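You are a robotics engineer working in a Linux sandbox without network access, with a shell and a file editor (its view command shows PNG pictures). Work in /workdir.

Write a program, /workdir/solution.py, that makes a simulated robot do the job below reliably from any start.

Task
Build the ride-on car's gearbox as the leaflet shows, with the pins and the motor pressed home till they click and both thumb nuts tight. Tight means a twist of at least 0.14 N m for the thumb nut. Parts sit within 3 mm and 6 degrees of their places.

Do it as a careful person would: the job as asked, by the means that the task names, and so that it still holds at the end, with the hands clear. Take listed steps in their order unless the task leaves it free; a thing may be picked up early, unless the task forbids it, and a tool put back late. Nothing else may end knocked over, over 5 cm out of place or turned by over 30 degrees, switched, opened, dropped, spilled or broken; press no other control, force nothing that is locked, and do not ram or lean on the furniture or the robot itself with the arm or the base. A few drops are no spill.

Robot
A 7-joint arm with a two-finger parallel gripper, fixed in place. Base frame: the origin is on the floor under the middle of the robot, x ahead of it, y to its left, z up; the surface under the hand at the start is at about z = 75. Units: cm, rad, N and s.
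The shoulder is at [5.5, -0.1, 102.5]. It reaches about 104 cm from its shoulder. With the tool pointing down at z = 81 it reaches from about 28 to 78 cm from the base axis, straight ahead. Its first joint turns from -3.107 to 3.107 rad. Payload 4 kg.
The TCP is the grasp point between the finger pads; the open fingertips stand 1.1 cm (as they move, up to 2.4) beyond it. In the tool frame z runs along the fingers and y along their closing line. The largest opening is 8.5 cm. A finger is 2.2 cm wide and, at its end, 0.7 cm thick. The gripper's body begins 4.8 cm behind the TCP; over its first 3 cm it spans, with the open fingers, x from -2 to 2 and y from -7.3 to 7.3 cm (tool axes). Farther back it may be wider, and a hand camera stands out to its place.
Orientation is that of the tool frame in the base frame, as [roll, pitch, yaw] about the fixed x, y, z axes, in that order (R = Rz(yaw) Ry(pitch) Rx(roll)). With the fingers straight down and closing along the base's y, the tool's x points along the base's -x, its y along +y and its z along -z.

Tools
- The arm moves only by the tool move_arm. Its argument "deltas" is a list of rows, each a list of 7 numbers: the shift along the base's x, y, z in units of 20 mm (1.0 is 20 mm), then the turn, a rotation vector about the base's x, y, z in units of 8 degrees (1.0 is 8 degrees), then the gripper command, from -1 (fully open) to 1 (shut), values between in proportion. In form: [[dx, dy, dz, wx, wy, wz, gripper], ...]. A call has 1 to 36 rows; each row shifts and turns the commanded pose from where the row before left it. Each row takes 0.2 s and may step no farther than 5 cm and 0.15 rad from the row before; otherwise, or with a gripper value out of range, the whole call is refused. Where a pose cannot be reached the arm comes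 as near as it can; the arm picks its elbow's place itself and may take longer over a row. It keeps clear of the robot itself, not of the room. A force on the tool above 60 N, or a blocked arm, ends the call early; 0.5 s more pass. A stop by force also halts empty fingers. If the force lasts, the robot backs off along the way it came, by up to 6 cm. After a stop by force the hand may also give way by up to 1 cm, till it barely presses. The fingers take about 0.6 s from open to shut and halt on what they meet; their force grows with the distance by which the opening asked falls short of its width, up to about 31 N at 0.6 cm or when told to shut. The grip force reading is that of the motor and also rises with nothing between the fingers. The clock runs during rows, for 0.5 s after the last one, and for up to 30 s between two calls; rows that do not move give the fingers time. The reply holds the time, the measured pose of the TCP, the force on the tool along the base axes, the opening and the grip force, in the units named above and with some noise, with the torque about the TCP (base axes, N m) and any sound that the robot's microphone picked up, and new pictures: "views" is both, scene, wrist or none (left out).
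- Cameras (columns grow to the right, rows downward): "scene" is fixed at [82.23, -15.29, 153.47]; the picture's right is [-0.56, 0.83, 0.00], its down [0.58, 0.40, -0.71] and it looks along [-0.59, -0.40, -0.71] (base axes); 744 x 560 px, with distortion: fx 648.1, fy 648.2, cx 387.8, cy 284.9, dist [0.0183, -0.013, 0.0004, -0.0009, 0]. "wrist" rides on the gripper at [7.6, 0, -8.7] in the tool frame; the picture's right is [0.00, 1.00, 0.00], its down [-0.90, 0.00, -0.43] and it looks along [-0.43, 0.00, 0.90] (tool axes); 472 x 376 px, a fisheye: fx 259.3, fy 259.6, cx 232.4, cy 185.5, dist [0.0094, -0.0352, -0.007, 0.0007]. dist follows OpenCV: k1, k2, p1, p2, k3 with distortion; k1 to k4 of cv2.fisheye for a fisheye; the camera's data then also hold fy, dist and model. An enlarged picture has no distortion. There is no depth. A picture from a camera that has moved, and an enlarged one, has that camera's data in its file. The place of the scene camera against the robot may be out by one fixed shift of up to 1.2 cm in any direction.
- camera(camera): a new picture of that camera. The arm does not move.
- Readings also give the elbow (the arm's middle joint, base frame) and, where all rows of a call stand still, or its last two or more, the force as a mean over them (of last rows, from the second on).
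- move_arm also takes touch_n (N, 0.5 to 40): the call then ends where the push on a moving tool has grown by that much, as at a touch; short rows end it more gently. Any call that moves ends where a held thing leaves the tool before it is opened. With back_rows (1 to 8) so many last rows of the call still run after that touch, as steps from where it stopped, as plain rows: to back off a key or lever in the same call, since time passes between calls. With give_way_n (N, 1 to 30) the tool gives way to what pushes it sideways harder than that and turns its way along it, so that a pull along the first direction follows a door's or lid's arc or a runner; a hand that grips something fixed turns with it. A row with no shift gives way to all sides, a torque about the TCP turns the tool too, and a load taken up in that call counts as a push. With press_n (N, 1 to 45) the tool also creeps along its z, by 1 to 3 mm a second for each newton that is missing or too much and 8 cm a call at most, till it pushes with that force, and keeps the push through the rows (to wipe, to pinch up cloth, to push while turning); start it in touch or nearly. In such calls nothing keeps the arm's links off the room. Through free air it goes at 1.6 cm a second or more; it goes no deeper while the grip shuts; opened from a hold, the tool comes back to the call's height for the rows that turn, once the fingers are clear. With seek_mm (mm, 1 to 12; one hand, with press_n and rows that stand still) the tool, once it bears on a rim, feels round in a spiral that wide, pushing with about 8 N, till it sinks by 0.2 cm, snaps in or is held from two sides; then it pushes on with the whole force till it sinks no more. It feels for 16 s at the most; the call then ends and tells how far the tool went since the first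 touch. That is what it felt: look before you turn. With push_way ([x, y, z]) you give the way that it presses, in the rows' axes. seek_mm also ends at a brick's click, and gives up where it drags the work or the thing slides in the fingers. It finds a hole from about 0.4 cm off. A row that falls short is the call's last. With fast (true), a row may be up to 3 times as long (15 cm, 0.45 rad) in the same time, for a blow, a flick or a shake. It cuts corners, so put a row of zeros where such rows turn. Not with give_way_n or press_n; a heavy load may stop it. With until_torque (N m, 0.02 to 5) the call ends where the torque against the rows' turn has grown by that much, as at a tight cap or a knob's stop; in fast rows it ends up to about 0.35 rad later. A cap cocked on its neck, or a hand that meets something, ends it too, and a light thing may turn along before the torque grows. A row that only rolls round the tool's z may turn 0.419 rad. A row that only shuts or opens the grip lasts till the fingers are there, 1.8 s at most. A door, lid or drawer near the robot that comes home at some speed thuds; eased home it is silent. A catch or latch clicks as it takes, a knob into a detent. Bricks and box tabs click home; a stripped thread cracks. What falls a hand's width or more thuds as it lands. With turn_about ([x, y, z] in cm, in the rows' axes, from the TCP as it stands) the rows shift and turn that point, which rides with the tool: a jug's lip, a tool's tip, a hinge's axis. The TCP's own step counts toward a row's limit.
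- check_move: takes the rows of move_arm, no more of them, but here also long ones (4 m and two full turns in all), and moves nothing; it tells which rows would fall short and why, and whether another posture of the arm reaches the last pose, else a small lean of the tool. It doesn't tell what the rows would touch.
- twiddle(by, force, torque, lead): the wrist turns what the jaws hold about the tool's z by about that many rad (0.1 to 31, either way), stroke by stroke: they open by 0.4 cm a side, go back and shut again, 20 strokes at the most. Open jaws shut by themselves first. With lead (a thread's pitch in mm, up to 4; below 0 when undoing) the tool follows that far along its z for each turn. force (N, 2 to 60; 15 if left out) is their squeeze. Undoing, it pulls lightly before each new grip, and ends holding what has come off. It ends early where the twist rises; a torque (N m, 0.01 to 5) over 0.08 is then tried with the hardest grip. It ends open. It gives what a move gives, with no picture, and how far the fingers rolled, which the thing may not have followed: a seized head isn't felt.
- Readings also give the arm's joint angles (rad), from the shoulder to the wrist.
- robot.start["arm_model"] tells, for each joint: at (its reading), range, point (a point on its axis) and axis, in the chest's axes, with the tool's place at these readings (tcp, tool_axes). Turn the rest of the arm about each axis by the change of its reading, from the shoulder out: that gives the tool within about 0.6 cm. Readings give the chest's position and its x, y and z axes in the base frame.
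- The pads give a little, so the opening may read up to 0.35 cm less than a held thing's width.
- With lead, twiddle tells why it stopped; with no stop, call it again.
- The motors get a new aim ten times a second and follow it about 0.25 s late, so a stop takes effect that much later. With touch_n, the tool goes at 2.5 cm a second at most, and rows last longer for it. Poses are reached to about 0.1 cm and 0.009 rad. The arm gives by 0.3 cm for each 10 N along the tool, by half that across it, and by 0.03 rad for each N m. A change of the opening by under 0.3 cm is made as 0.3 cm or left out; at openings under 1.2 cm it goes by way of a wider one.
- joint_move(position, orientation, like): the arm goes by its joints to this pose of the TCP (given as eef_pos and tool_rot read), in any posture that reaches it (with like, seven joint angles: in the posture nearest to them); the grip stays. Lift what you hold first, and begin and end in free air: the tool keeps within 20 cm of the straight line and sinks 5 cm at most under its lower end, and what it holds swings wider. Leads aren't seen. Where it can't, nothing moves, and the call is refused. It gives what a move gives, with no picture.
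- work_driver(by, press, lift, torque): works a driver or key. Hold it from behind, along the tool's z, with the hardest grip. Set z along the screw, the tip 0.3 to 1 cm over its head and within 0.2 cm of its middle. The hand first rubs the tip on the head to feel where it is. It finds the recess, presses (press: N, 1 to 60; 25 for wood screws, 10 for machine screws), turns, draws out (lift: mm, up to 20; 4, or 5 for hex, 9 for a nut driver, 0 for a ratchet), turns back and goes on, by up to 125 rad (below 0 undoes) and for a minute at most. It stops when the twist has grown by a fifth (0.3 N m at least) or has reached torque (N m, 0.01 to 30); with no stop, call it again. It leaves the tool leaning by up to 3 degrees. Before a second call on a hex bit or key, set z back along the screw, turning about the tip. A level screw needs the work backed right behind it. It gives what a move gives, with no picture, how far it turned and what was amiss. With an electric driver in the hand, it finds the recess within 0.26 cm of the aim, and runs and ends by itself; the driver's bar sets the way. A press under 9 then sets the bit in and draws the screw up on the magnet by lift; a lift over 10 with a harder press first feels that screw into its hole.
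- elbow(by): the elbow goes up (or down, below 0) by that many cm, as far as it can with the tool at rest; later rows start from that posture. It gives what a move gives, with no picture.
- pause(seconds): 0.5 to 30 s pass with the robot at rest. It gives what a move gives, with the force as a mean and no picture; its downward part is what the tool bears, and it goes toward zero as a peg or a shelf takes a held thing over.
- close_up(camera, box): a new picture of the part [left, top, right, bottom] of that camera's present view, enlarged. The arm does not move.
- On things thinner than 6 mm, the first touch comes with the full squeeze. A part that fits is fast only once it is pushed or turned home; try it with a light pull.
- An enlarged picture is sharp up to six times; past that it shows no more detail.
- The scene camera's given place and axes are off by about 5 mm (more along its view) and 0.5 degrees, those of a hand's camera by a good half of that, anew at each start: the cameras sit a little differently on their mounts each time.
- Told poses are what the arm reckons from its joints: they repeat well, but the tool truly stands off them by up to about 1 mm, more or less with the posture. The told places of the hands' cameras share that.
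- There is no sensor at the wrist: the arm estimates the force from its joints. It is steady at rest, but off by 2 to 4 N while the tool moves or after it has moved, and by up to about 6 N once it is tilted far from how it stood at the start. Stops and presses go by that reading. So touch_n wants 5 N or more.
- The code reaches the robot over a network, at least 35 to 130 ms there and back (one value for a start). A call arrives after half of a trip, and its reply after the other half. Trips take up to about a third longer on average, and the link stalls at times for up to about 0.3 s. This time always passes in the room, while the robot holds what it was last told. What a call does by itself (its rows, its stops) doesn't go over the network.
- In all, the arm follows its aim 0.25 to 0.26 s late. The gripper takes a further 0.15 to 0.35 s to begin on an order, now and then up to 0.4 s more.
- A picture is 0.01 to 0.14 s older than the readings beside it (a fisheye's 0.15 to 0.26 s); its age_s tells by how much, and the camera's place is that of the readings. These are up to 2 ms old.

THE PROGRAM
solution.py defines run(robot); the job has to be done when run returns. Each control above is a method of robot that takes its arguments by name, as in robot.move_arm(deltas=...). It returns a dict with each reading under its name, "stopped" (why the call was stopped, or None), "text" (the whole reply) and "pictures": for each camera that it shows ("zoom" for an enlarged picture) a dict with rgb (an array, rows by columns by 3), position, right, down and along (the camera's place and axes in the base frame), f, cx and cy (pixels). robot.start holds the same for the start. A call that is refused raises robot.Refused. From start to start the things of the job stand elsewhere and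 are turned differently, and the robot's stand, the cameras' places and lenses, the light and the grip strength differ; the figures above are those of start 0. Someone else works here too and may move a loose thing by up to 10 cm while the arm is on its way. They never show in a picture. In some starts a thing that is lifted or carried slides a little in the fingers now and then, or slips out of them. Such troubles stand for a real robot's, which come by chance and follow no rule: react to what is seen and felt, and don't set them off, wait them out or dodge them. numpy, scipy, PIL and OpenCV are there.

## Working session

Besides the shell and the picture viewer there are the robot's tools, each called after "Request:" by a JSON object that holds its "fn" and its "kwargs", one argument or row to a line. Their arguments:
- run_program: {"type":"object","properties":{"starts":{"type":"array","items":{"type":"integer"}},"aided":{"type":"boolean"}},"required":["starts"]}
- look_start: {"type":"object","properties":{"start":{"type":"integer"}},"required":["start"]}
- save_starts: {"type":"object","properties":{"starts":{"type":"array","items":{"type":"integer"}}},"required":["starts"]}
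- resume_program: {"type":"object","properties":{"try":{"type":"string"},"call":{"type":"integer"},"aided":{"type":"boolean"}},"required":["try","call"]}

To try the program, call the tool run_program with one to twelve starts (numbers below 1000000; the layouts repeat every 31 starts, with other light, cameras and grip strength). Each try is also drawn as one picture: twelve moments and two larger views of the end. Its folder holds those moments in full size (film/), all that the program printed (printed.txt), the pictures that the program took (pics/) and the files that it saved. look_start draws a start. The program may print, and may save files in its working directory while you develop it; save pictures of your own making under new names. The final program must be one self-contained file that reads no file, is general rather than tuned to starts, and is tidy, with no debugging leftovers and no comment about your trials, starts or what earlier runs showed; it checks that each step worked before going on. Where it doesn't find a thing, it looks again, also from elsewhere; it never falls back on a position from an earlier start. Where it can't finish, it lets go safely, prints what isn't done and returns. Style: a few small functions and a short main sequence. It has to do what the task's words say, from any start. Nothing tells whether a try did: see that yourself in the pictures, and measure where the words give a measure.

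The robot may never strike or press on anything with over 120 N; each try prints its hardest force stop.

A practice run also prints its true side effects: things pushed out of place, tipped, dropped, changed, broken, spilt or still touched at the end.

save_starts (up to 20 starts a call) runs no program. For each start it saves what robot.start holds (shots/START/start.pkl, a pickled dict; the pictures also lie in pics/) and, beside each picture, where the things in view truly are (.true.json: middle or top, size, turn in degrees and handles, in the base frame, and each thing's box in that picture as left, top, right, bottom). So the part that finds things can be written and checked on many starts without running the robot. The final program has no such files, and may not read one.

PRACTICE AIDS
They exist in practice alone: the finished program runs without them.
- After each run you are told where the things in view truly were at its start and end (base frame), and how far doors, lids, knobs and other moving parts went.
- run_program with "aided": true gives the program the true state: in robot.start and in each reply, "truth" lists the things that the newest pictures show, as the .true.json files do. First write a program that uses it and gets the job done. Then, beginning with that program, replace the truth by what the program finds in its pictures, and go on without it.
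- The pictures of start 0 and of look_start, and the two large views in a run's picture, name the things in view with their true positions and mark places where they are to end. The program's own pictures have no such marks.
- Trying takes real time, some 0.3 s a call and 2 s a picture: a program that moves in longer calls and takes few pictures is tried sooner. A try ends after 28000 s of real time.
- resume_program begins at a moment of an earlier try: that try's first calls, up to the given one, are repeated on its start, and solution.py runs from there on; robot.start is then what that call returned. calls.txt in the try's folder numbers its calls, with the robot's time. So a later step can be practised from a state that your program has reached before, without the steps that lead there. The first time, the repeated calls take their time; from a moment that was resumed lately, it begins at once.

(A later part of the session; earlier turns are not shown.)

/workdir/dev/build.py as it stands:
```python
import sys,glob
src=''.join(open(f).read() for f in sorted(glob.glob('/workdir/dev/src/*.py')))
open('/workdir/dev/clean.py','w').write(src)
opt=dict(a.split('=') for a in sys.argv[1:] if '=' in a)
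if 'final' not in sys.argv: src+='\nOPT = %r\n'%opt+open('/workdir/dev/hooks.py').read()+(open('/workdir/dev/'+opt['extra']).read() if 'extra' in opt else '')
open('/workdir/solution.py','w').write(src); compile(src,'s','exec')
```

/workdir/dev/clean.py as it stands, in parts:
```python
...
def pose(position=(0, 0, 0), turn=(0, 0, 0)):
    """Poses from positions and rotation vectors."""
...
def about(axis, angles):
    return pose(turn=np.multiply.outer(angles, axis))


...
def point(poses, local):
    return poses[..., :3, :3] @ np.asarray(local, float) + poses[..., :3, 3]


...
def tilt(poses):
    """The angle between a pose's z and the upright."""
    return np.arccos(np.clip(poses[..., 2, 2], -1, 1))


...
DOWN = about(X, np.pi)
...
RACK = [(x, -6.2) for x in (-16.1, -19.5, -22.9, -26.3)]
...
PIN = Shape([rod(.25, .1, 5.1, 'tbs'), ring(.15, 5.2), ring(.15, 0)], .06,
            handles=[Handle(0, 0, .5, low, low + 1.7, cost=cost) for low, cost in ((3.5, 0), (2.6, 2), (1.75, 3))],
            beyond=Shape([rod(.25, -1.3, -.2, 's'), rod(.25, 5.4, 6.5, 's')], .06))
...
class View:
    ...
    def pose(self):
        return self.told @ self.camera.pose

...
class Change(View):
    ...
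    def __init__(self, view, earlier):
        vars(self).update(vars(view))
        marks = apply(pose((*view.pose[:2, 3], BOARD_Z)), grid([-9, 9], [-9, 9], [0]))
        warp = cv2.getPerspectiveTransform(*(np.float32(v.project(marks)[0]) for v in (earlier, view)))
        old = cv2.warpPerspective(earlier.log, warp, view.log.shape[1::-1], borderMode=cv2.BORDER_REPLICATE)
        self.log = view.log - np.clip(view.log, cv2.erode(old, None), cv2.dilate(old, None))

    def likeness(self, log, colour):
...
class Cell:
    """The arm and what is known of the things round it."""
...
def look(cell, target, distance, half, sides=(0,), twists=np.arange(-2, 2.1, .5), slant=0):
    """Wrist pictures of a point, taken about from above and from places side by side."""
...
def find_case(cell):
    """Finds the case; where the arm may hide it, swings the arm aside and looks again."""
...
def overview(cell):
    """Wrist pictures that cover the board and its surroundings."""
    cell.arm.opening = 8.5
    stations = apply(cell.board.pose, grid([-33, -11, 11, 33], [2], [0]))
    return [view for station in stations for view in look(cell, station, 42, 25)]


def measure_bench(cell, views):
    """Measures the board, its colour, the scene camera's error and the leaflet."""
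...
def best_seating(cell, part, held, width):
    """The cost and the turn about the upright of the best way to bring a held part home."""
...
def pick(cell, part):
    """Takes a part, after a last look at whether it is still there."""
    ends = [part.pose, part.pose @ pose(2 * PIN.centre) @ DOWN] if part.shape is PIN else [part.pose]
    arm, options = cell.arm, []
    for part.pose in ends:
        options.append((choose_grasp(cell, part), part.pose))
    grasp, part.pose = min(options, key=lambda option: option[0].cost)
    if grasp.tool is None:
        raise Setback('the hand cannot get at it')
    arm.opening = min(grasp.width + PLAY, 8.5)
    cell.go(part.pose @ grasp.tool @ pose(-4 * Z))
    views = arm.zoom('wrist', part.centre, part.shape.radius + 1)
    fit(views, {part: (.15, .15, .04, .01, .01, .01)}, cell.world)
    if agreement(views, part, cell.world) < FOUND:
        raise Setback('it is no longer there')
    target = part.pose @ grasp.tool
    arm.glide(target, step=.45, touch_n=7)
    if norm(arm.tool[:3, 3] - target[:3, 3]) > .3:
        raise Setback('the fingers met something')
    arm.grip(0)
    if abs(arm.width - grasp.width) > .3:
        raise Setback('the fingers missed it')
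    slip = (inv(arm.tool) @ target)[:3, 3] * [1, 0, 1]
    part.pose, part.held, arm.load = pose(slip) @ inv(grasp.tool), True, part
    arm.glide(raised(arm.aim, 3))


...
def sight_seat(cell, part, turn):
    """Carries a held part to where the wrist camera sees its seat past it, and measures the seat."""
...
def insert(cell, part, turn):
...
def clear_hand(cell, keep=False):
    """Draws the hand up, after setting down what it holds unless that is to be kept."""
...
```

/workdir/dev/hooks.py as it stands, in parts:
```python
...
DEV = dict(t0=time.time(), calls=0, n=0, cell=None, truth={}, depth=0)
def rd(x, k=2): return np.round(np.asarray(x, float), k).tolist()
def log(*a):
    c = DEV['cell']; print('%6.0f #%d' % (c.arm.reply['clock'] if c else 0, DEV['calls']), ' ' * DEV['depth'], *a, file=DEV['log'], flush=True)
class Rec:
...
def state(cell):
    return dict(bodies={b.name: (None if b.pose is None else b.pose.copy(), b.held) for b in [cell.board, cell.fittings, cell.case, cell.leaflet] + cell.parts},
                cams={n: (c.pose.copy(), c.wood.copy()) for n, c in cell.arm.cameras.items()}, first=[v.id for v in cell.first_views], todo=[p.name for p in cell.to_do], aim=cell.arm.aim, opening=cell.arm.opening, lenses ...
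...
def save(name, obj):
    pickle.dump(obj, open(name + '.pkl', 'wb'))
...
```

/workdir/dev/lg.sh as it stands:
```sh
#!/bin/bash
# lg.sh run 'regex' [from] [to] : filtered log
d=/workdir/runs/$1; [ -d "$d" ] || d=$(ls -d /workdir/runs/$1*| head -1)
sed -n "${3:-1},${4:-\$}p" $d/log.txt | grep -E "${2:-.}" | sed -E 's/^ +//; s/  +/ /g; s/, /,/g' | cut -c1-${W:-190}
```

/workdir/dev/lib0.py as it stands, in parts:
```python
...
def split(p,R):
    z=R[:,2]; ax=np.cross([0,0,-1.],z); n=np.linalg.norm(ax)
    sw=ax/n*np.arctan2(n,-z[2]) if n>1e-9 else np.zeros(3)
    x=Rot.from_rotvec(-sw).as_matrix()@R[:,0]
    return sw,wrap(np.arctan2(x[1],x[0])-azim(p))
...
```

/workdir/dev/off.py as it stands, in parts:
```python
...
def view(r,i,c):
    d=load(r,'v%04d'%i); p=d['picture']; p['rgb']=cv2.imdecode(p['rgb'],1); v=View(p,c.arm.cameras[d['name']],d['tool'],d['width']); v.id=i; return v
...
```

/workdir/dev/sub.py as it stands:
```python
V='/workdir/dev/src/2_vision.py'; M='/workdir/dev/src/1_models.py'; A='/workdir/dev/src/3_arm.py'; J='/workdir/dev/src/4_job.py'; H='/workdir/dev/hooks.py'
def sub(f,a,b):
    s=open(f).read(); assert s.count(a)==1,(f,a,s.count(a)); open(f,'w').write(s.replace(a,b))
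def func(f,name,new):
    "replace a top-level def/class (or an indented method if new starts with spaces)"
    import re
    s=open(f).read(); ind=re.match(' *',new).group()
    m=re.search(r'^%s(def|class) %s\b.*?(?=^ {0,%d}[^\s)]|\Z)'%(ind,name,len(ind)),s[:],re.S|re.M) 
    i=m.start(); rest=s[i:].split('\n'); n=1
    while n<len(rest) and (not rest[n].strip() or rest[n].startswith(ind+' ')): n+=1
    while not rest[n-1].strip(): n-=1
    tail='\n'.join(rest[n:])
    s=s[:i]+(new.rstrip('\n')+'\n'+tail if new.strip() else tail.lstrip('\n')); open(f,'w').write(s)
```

View /tmp/v.png

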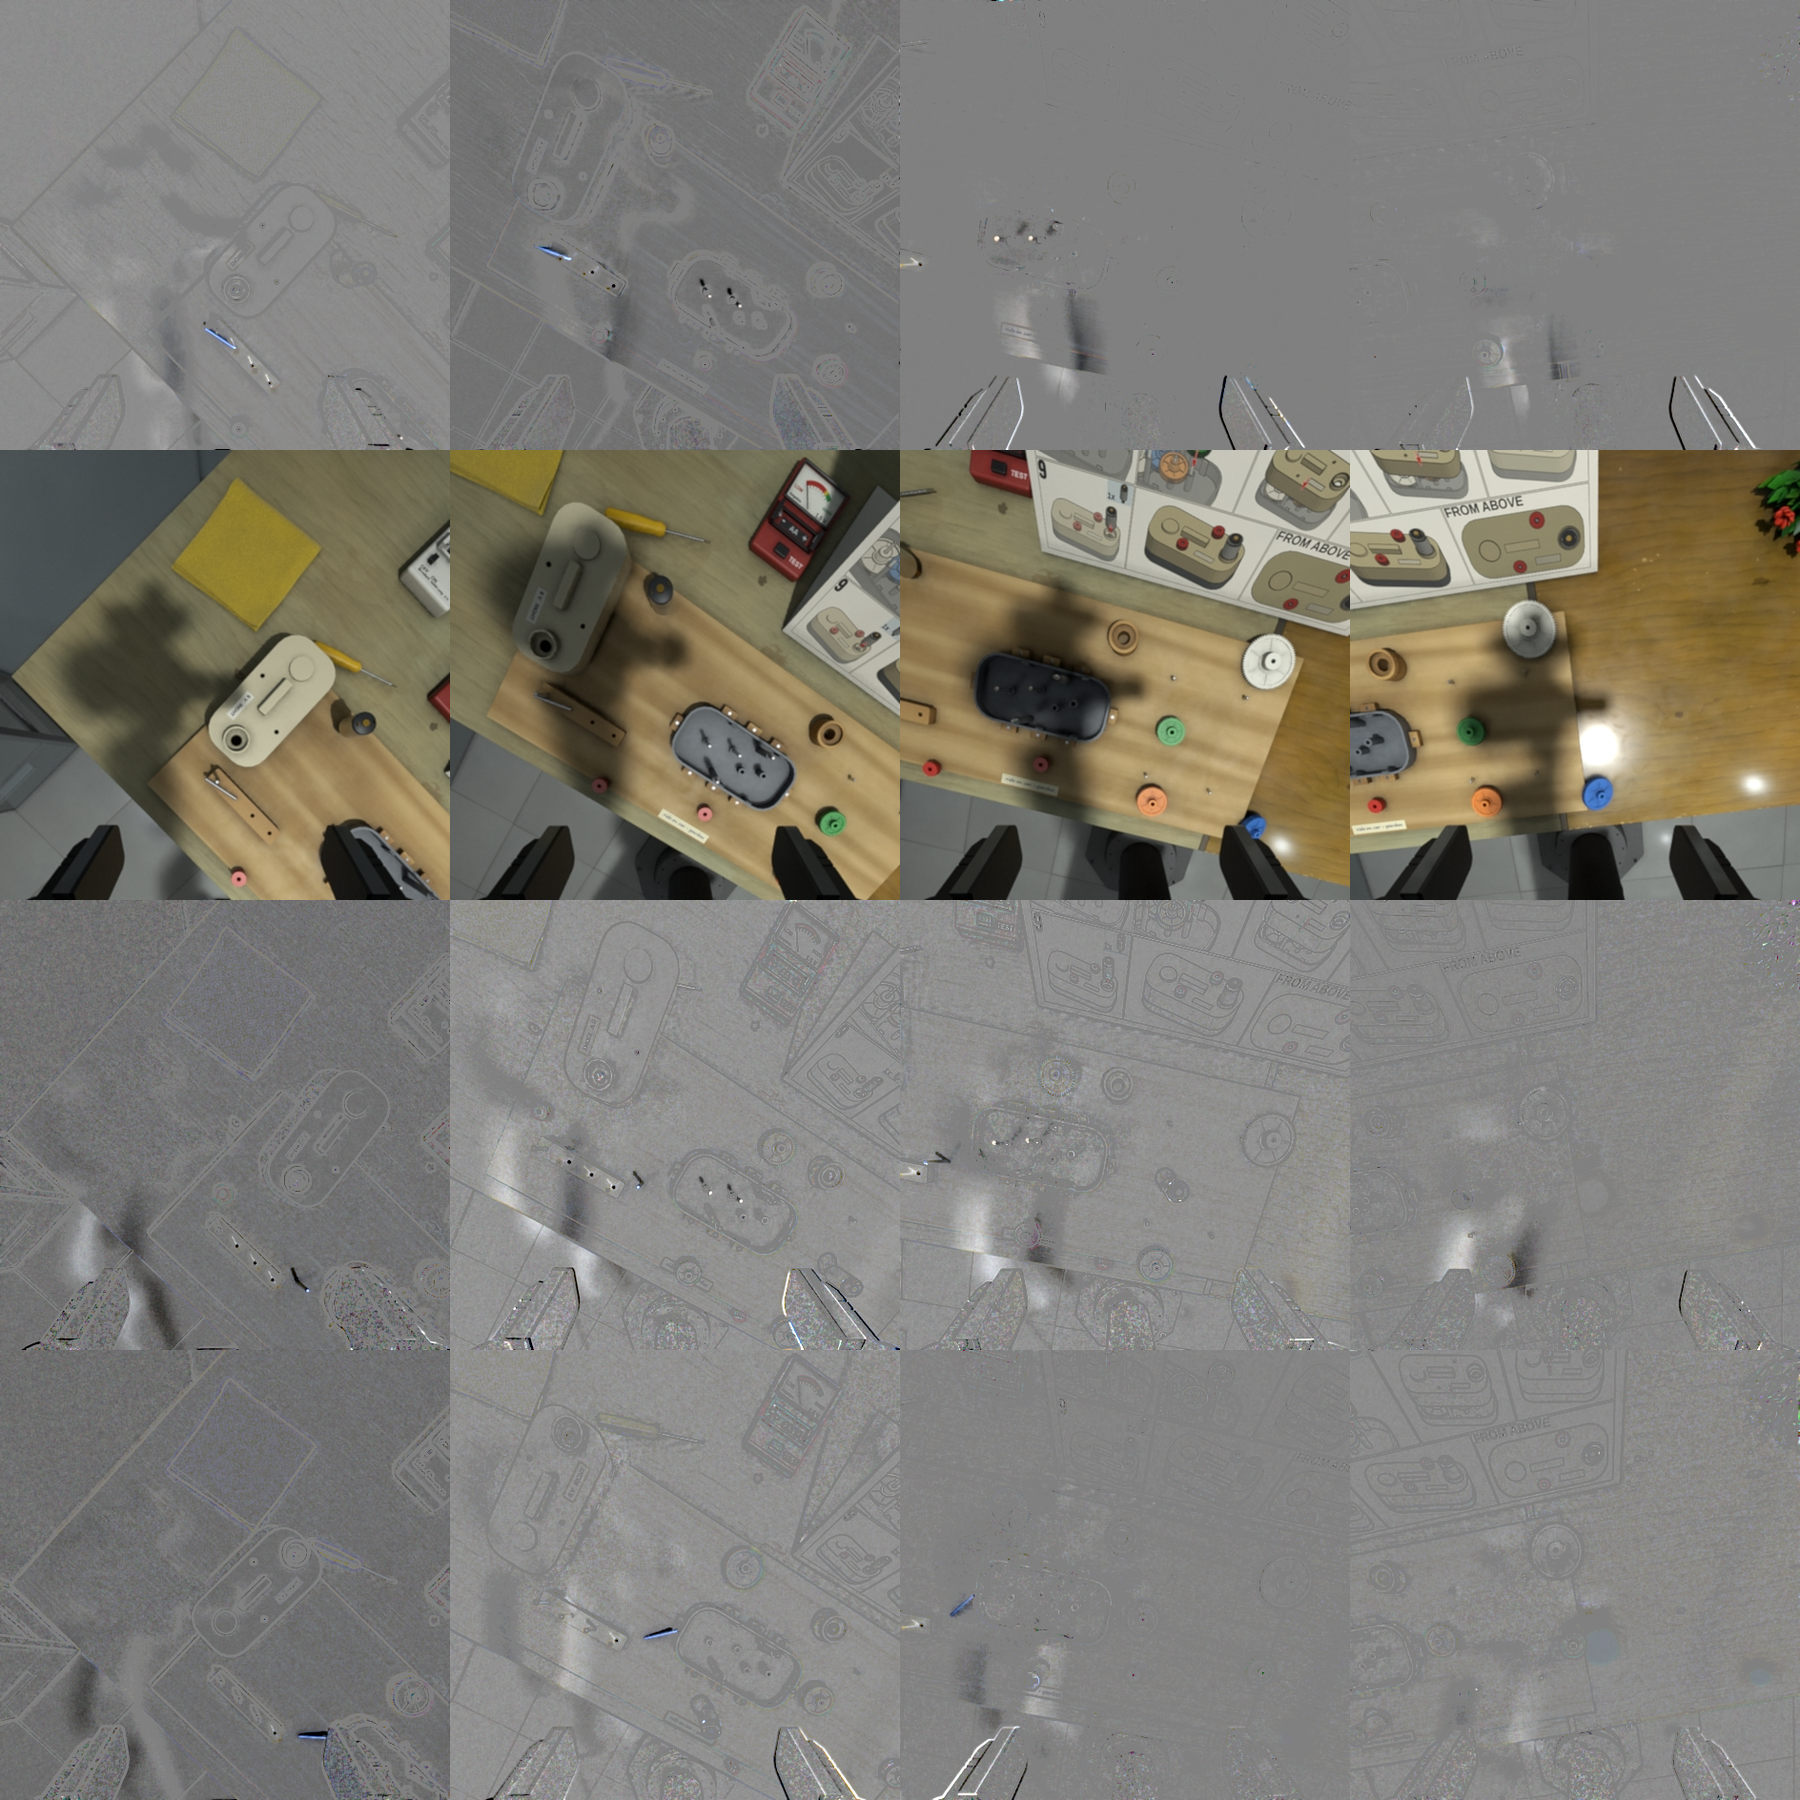

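```bash
cd /workdir/dev; grep -E "#152 " ../runs/020_start9/log.txt | cut -c1-160;  grep -E "#(166|186) " ../runs/020_start0/log.txt | cut -c1-160; grep -E "#(72|51) " ../runs/020_start13/log.txt | cut -c1-160; grep -E "^(152) " ../runs/020_start9/truth.txt | cut -c1-700; grep -E "^(166) " ../runs/020_start0/truth.txt | cut -c1-500; W=175 ./lg.sh 020_start9 'choose_grasp|pick|=====|SETBACK|check|inspect|!|lower|gap|drag|set_down|leads|DROP|survey pin|end,' 333 | tail -25
```

```text
   465 #152  search112 pin 3 [147, 150, 152] score 0.00 [-14.06, -1.18, -1.21] t89.9 y-47.4 0.8s
   465 #152  search113 pin 3 [147, 150, 152] score 0.36 [-13.69, -4.42, 0.19] t90.0 y-175.2 1.9s
   465 #152  search114 pin 3 [147, 150, 152] score 0.20 [-13.45, -5.12, 0.51] t90.0 y169.7 2.0s
   465 #152  search115 pin 3 [147, 150, 152] score -0.70 [-12.73, -3.46, -0.72] t0.1 y84.0 0.2s
   465 #152  search116 pin 3 [147, 150, 152] score 0.38 [-12.91, -4.03, -0.2] t36.2 y-161.5 6.2s
   465 #152  inspect False pin 3 [-12.91, -4.03, -0.2] t36.2 y-161.5 ERR@152 [0.6, 1.3, -0.7] tilt 36/0 
   451 #166  search96 pin 3 [161, 164, 166] score 0.00 [-23.62, -3.96, -1.19] t90.0 y-2.8 1.2s
   451 #166  search97 pin 3 [161, 164, 166] score 0.04 [-20.43, -4.42, 0.18] t90.0 y179.4 2.3s
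   451 #166  search98 pin 3 [161, 164, 166] score -0.14 [-27.37, -7.1, 0.53] t90.0 y-1.8 1.6s
   451 #166  search99 pin 3 [161, 164, 166] score 0.07 [-24.46, -4.58, 0.7] t0.0 y-51.4 0.2s
   451 #166  search100 pin 3 [161, 164, 166] score 0.28 [-22.14, -4.89, 0.16] t36.2 y168.0 5.3s
   451 #166  inspect False pin 3 [-22.14, -4.89, 0.16] t36.2 y168.0 ERR@166 [-1.7, -2.0, 0.5] tilt 36/90 
   526 #186  search116 pin 3 [182, 184, 186] score 0.00 [-25.88, -4.51, -1.19] t90.0 y-2.8 0.8s
   526 #186  search117 pin 3 [182, 184, 186] score -0.31 [-27.54, -5.87, 0.21] t90.0 y-1.6 1.7s
   526 #186  search118 pin 3 [182, 184, 186] score -0.08 [-27.65, -5.94, 0.51] t90.0 y-1.6 1.7s
   526 #186  search119 pin 3 [182, 184, 186] score 0.00 [-26.41, -6.02, 0.03] t0.0 y-57.3 0.1s
   526 #186  search120 pin 3 [182, 184, 186] score -0.05 [-26.92, -7.2, 0.37] t42.9 y0.6 5.8s
   526 #186  inspect False pin 3 [-25.88, -4.51, -1.19] t90.0 y-2.8 ERR@186 [-2.0, -1.9, -3.0] tilt 90/90 
   170 #51  search38 pin 1 [47, 49, 51] score 0.00 [-5.76, 0.78, -1.15] t90.0 y-47.5 1.1s
   170 #51  search39 pin 1 [47, 49, 51] score 0.09 [-8.58, 2.51, 0.23] t90.0 y-87.7 2.7s
   170 #51  search40 pin 1 [47, 49, 51] score 0.53 [-8.54, 2.52, 0.53] t90.0 y-86.7 3.2s
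   170 #51  search41 pin 1 [47, 49, 51] score 0.00 [-8.04, -2.52, 2.97] t0.0 y135.3 0.2s
   170 #51  search42 pin 1 [47, 49, 51] score 0.26 [-8.72, 2.1, 2.0] t85.9 y-90.6 13.7s
   170 #51  inspect False pin 1 [-8.54, 2.52, 0.53] t90.0 y-86.7 ERR@51 [-0.2, -3.6, -0.4] tilt 90/76 
   255 #72  search58 pin 1 [67, 69, 72] score 0.00 [-10.11, -0.61, -1.15] t90.0 y-47.5 0.9s
   255 #72  search59 pin 1 [67, 69, 72] score 0.78 [-9.55, -0.45, 0.24] t90.0 y-133.2 2.2s
   255 #72  search60 pin 1 [67, 69, 72] score 0.87 [-9.51, -0.46, 0.54] t90.0 y-131.3 2.5s
   255 #72  search61 pin 1 [67, 69, 72] score -0.22 [-10.79, -1.79, -0.54] t0.0 y-179.1 0.2s
   255 #72  search62 pin 1 [67, 69, 72] score 0.41 [-9.82, 0.13, 0.0] t82.0 y-120.4 6.4s
   255 #72  fit63 [67, 69, 72] pin 1 d[-0.0, -0.03, 0.03] r1.7 a[1.32, 1.53, 1.35]
   255 #72  inspect True pin 1 [-9.49, -0.44, 0.58] t91.7 y-131.7 ERR@72 [0.2, 0.0, -0.4] tilt 92/76 
   255 #72  choose_grasp pin 1 cost 6.18 lean 60 slant 32 w 0.5 at [-2.24, 0.0, 4.95] twist -91 (4s)
   255 #72  choose_grasp pin 1 cost 13.56 lean 84 slant 4 w 0.5 at [-2.03, 0.0, 2.81] twist -72 (21s)
152 [('output gear', [45.8, -50.5, 77.4], 0, 113.0), ('blue gear', [39.2, -28.0, 77.7], 0, 55.0), ('orange gear', [68.0, -31.1, 77.7], 0, -114.0), ('green gear', [53.5, -14.9, 77.6], 0, 6.0), ('gearbox cover', [87.2, -15.0, 79.0], 2, 141.0), ('steel pin', [76.0, -0.8, 79.0], 0, -135.0), ('steel pin', [68.2, -11.8, 79.0], 0, -155.0), ('steel pin', [63.1, -24.0, 79.3], 0, 90.0), ('steel pin', [65.2, -20.4, 79.3], 0, -110.0), ('thumb nut', [80.8, -1.4, 77.0], 0, -91.0), ('thumb nut', [43.3, -21.1, 76.0], 44, -153.0), ('drive motor', [47.9, -36.0, 79.7], 0, 153.0), ('gearbox case', [61.9, -23.8, 79.9], 0, -135.0), ('gearbox job board', [61.9, -23.7, 77.1], 0, -135.0), ('test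 button', [86.3, -33.
166 [('output gear', [3.8, -67.6, 77.4], 0, 161.0), ('blue gear', [-2.8, -44.1, 76.5], 27, 141.0), ('orange gear', [13.7, -45.1, 77.7], 0, 161.0), ('green gear', [13.9, -55.6, 77.6], 0, -42.0), ('gearbox cover', [60.7, -61.4, 78.8], 0, 93.0), ('steel pin', [58.1, -49.3, 79.0], 0, -180.0), ('steel pin', [57.1, -48.8, 78.2], 90, 102.0), ('steel pin', [32.6, -56.6, 79.3], 0, 75.0), ('steel pin', [36.6, -55.5, 79.3], 0, 131.0), ('thumb nut', [30.7, -46.4, 77.0], 0, -28.0), ('thumb nut', [46.2, -41.7
1333 #317 inspect False pin 3 [26.81,-14.4,0.2] t90.0 y177.6 ERR@317 [-28.5,-6.8,-2.7] tilt 90/0 
1362 #324 inspect False pin 3 [-21.08,-4.89,0.5] t90.0 y178.4 ERR@324 [-0.8,-2.9,-2.1] tilt 90/0 
1388 #333 leads pin 3 [(0.87,[-23.0,-6.0]),(0.72,[-14.0,-4.0]),(0.65,[-1.0,1.0]),(0.48,[18.0,-2.0]),(0.34,[-0.0,9.0]),(0.34,[4.0,-20.0])] 
1388 #333 survey pin 3 [[-10.0,-5.0,0.0],[-21.0,-4.0,-1.0],[-0.0,2.0,0.0],[20.0,0.0,-1.0]] (27s)
1432 #339 inspect True pin 3 [-12.96,-4.02,-0.09] t0.1 y91.9 ERR@339 [-0.0,-0.0,-0.1] tilt 0/0 
1432 #339 choose_grasp pin 3 cost 0.37 lean 0 slant 0 w 0.5 at [-0.0,0.0,5.89] twist 26 
1432 #339 choose_grasp pin 3 cost 13.86 lean 138 slant 42 w 0.5 at [-0.2,-0.76,2.58] twist 96 (4s)
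1460 #344 pick w 0.48 hand [0.04,-0.0,5.84] ax [0.0,0.0,-1.0] 
1470 #351 measure_gap hand [0.06,-0.03,5.8] ax [0.019,0.009,-1.0] ERR@351 [0.0,-0.1,0.0] tilt 1/0 
1478 #358 lower 0.41 of 0.30 off [-0.04,-0.01] lag -0.04 F [-0.1,-0.6,0.7] 
1481 #362 ! heard: snap
1482 #362 lower 1.94 of 2.15 off [0.03,-0.03] lag 0.67 F [-2.7,1.3,11.5] CLICK 
1487 #367 check [1.79,-0.72,0.21] t0.3 y-146.3 left -0.09 off [0.01,0.0] ERR@367 [-0.1,-0.1,-0.1] tilt 0/1 
1487 #367 ===== pin 4
1506 #374 inspect True pin 4 [-26.32,-6.29,-0.06] t0.1 y90.6 ERR@374 [-0.0,-0.0,-0.1] tilt 0/0 
1506 #374 choose_grasp pin 4 cost 0.64 lean 6 slant 6 w 0.5 at [-0.17,0.0,5.93] twist 1 
1506 #374 choose_grasp none (4s)
1532 #379 pick w 0.48 hand [-0.32,-0.0,5.95] ax [0.105,0.0,-0.995] 
1540 #385 measure_gap hand [-0.3,-0.01,5.95] ax [0.104,0.002,-0.995] ERR@385 [0.0,0.0,-0.1] tilt 0/0 
1547 #392 lower 0.37 of 0.30 off [-0.02,-0.01] lag 0.05 F [1.1,-0.8,-0.4] 
1552 #397 ! heard: snap
1553 #397 lower 2.83 of 3.08 off [0.04,-0.02] lag 0.59 F [-1.5,0.5,9.4] CLICK 
1559 #402 check [4.35,0.49,0.23] t0.4 y43.3 left -0.07 off [0.01,-0.03] ERR@402 [-0.1,-0.1,-0.0] tilt 0/1 
1559 #402 ===== output gear
1564 #405 end,real 2340 s TODO ['output gear','blue gear','orange gear','green gear','cover','thumb nut 1','thumb nut 2','motor']
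```

```bash
cd /workdir/runs; for f in $(grep -l "left the tool" */raw.txt); do echo == $f; grep -v "^       dev" $f | grep -B4 "left the tool" | cut -c1-105,150-260 | head -12; done; grep -l "left the tool" */printed.txt */calls.txt 2>/dev/null | head -20
```

```text
== 019_start0/raw.txt
   254 #118 move_arm 12 [54.17, -49.16, 86.35] F [-0.1, 1.8, 2.0] w 1.8 q [-0.9, 1.0, -0.3, 0.8, 0.2, 1.3
   258 #120 move_arm 15 [54.62, -49.25, 82.34] F [-0.4, 0.3, 0.5] w 1.8 q [-0.9, 1.1, -0.3, 0.8, 0.2, 1.2
   260 #121 move_arm 3 [54.62, -49.25, 82.36] F [-0.3, 0.2, 0.7] w 0.49 q [-0.9, 1.1, -0.3, 0.8, 0.2, 1.2
   261 #122 move_arm 6 [54.6, -49.32, 85.38] F [0.9, 2.0, 0.0] w 0.49 q [-0.9, 1.1, -0.3, 0.8, 0.2, 1.3, 
   265 #123 move_arm 30 [44.0, -51.53, 90.63] F [0.2, -1.6, 1.7] w 0.0 q [-1.0, 0.9, -0.2, 1.0, 0.1, 1.3,he held thing left the tool; the commanded pose is now the measured one']
== 019_start11/raw.txt
   120 #32 move_arm 13 [40.37, -41.74, 89.92] F [-0.2, 1.1, -0.3] w 8.51 q [-0.8, 0.5, 0.2, 1.9, -0.5, 0.
   128 #34 move_arm 14 [52.95, -39.22, 86.31] F [-1.2, -0.8, 0.0] w 1.78 q [-0.6, 0.9, 0.2, 1.1, -0.2, 1.
   132 #36 move_arm 15 [52.99, -39.22, 82.3] F [0.8, -2.3, 0.9] w 1.78 q [-0.6, 0.9, 0.2, 1.1, -0.2, 1.1,
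   134 #37 move_arm 3 [52.98, -39.23, 82.3] F [0.8, -2.2, 1.0] w 0.48 q [-0.6, 0.9, 0.2, 1.1, -0.2, 1.1, 
   135 #38 move_arm 6 [52.94, -39.21, 85.3] F [0.7, -0.5, -1.1] w 0.0 q [-0.6, 0.9, 0.2, 1.1, -0.1, 1.2,  the tool; the commanded pose is now the measured one']
== 020_start13/raw.txt
   324 #97 move_arm 3 [65.25, -18.16, 81.58] F [-1.1, -0.9, 12.0] w 0.49 q [0.5, 1.3, 0.7, 1.2, 0.4, 1.0,
   325 #98 move_arm 3 [65.25, -18.23, 81.56] F [-1.0, -1.4, 13.1] w 0.49 q [0.5, 1.3, 0.7, 1.2, 0.4, 1.0,
   326 #99 move_arm 3 [65.26, -18.28, 81.51] F [-0.9, -2.3, 15.4] w 0.49 q [0.5, 1.3, 0.7, 1.2, 0.4, 1.0,
   327 #100 move_arm 3 [65.15, -17.99, 80.37] F [0.7, -1.1, 2.5] w 0.0 q [0.5, 1.3, 0.7, 1.2, 0.4, 1.0, 1
   328 #101 move_arm 1 [65.18, -18.1, 80.47] F [-0.3, -1.0, 3.7] w 0.0 q [0.5, 1.3, 0.7, 1.2, 0.4, 1.0, 1the tool; the commanded pose is now the measured one']
020_start13/printed.txt
```

```bash
cd /workdir/dev; cat > /tmp/e7.py <<'EOF'
import sys; sys.path.insert(0,'/workdir/dev')
from sub import *
sub(J,"""    ends = [part.pose, part.pose @ pose(2 * PIN.centre) @ DOWN] if part.shape is PIN else [part.pose]
    arm, options = cell.arm, []
""","""    arm, ends, options = cell.arm, [part.pose], []
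    if part.shape is PIN and tilt(part.pose) > .8:
        ends.append(part.pose @ pose(2 * PIN.centre) @ DOWN)
""")
sub(V,"""        self.log = view.log - np.clip(view.log, cv2.erode(old, None), cv2.dilate(old, None))
""","""        new = view.log - cv2.GaussianBlur(view.log - old, (0, 0), 7)    # less the shade of the arm
        self.log = new - np.clip(new, cv2.erode(old, None), cv2.dilate(old, None))
""")
EOF
python3 /tmp/e7.py; cat > x_drop.py <<'EOF'

def run(robot):
    DEV['log'] = open('log.txt', 'w'); DEV['raw'] = open('raw.txt', 'w'); DEV['tf'] = open('truth.txt', 'w')
    try:
        cell = Cell(Rec(robot)); arm = cell.arm; rng = np.random.default_rng(1)
        find_case(cell); views = cell.first_views = overview(cell); measure_bench(cell, views)
        for pin, hole in zip(cell.pins, RACK): pin.pose = cell.board.pose @ pose((*hole, 0))
        for part in cell.parts[4:]:
            key = part.name.rstrip(' 12'); T = [t for k, (n, ts) in DEV['truth'].items() if k.endswith(key) for t in ts]
            t = T[(part.name[-1] == '2') % len(T)]; R = about(Z, np.radians(t['yaw']))
            part.pose = pose(np.array(t['centre']) - point(R, part.shape.centre)) @ R
        out, known = [], []
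        for pin in cell.pins:
            try:
                pick(cell, pin); sight_seat(cell, pin, best_seating(cell, pin, pin.pose, arm.width)[1])
            except Setback as e: print(pin.name, e)
            clear_hand(cell); last = pin.pose; pin.pose = None
            old, views = views, overview(cell)
            seen = {}
            for l in open('truth.txt').readlines()[-12:]:
                for t in eval(l.split(' ', 1)[1]):
                    if t[0] == 'steel pin': seen[tuple(t[1])] = t
            others = known + [p.centre for p in cell.pins[cell.pins.index(pin) + 1:]]
            T = [t for t in seen.values() if all(norm(t[1] - o) > .45 for o in others)]
            if not T: print(pin.name, 'unseen'); continue
            t = T[0]; known.append(np.array(t[1])); spot = t[1] + rng.normal(0, .6, 3) * [1, 1, .5]
            close = [v for sides, slant in (((0,), .65), ((-10, 10), .25)) for v in look(cell, spot, 22.3, 5.1, sides, slant=slant)]
            log('SAMPLE', pin.name, rd(point(inv(cell.case.pose), t[1]), 1), t[2:], len(T))
            out.append(dict(pin=pin.name, state=state(cell), old=[v.id for v in old], new=[v.id for v in views], close=[v.id for v in close], spot=spot, truth=t, last=last))
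            save('drops', out)
    except Exception: log(traceback.format_exc()); raise
EOF
python3 build.py drop=pin extra=x_drop.py
```

```text
(no output)
```

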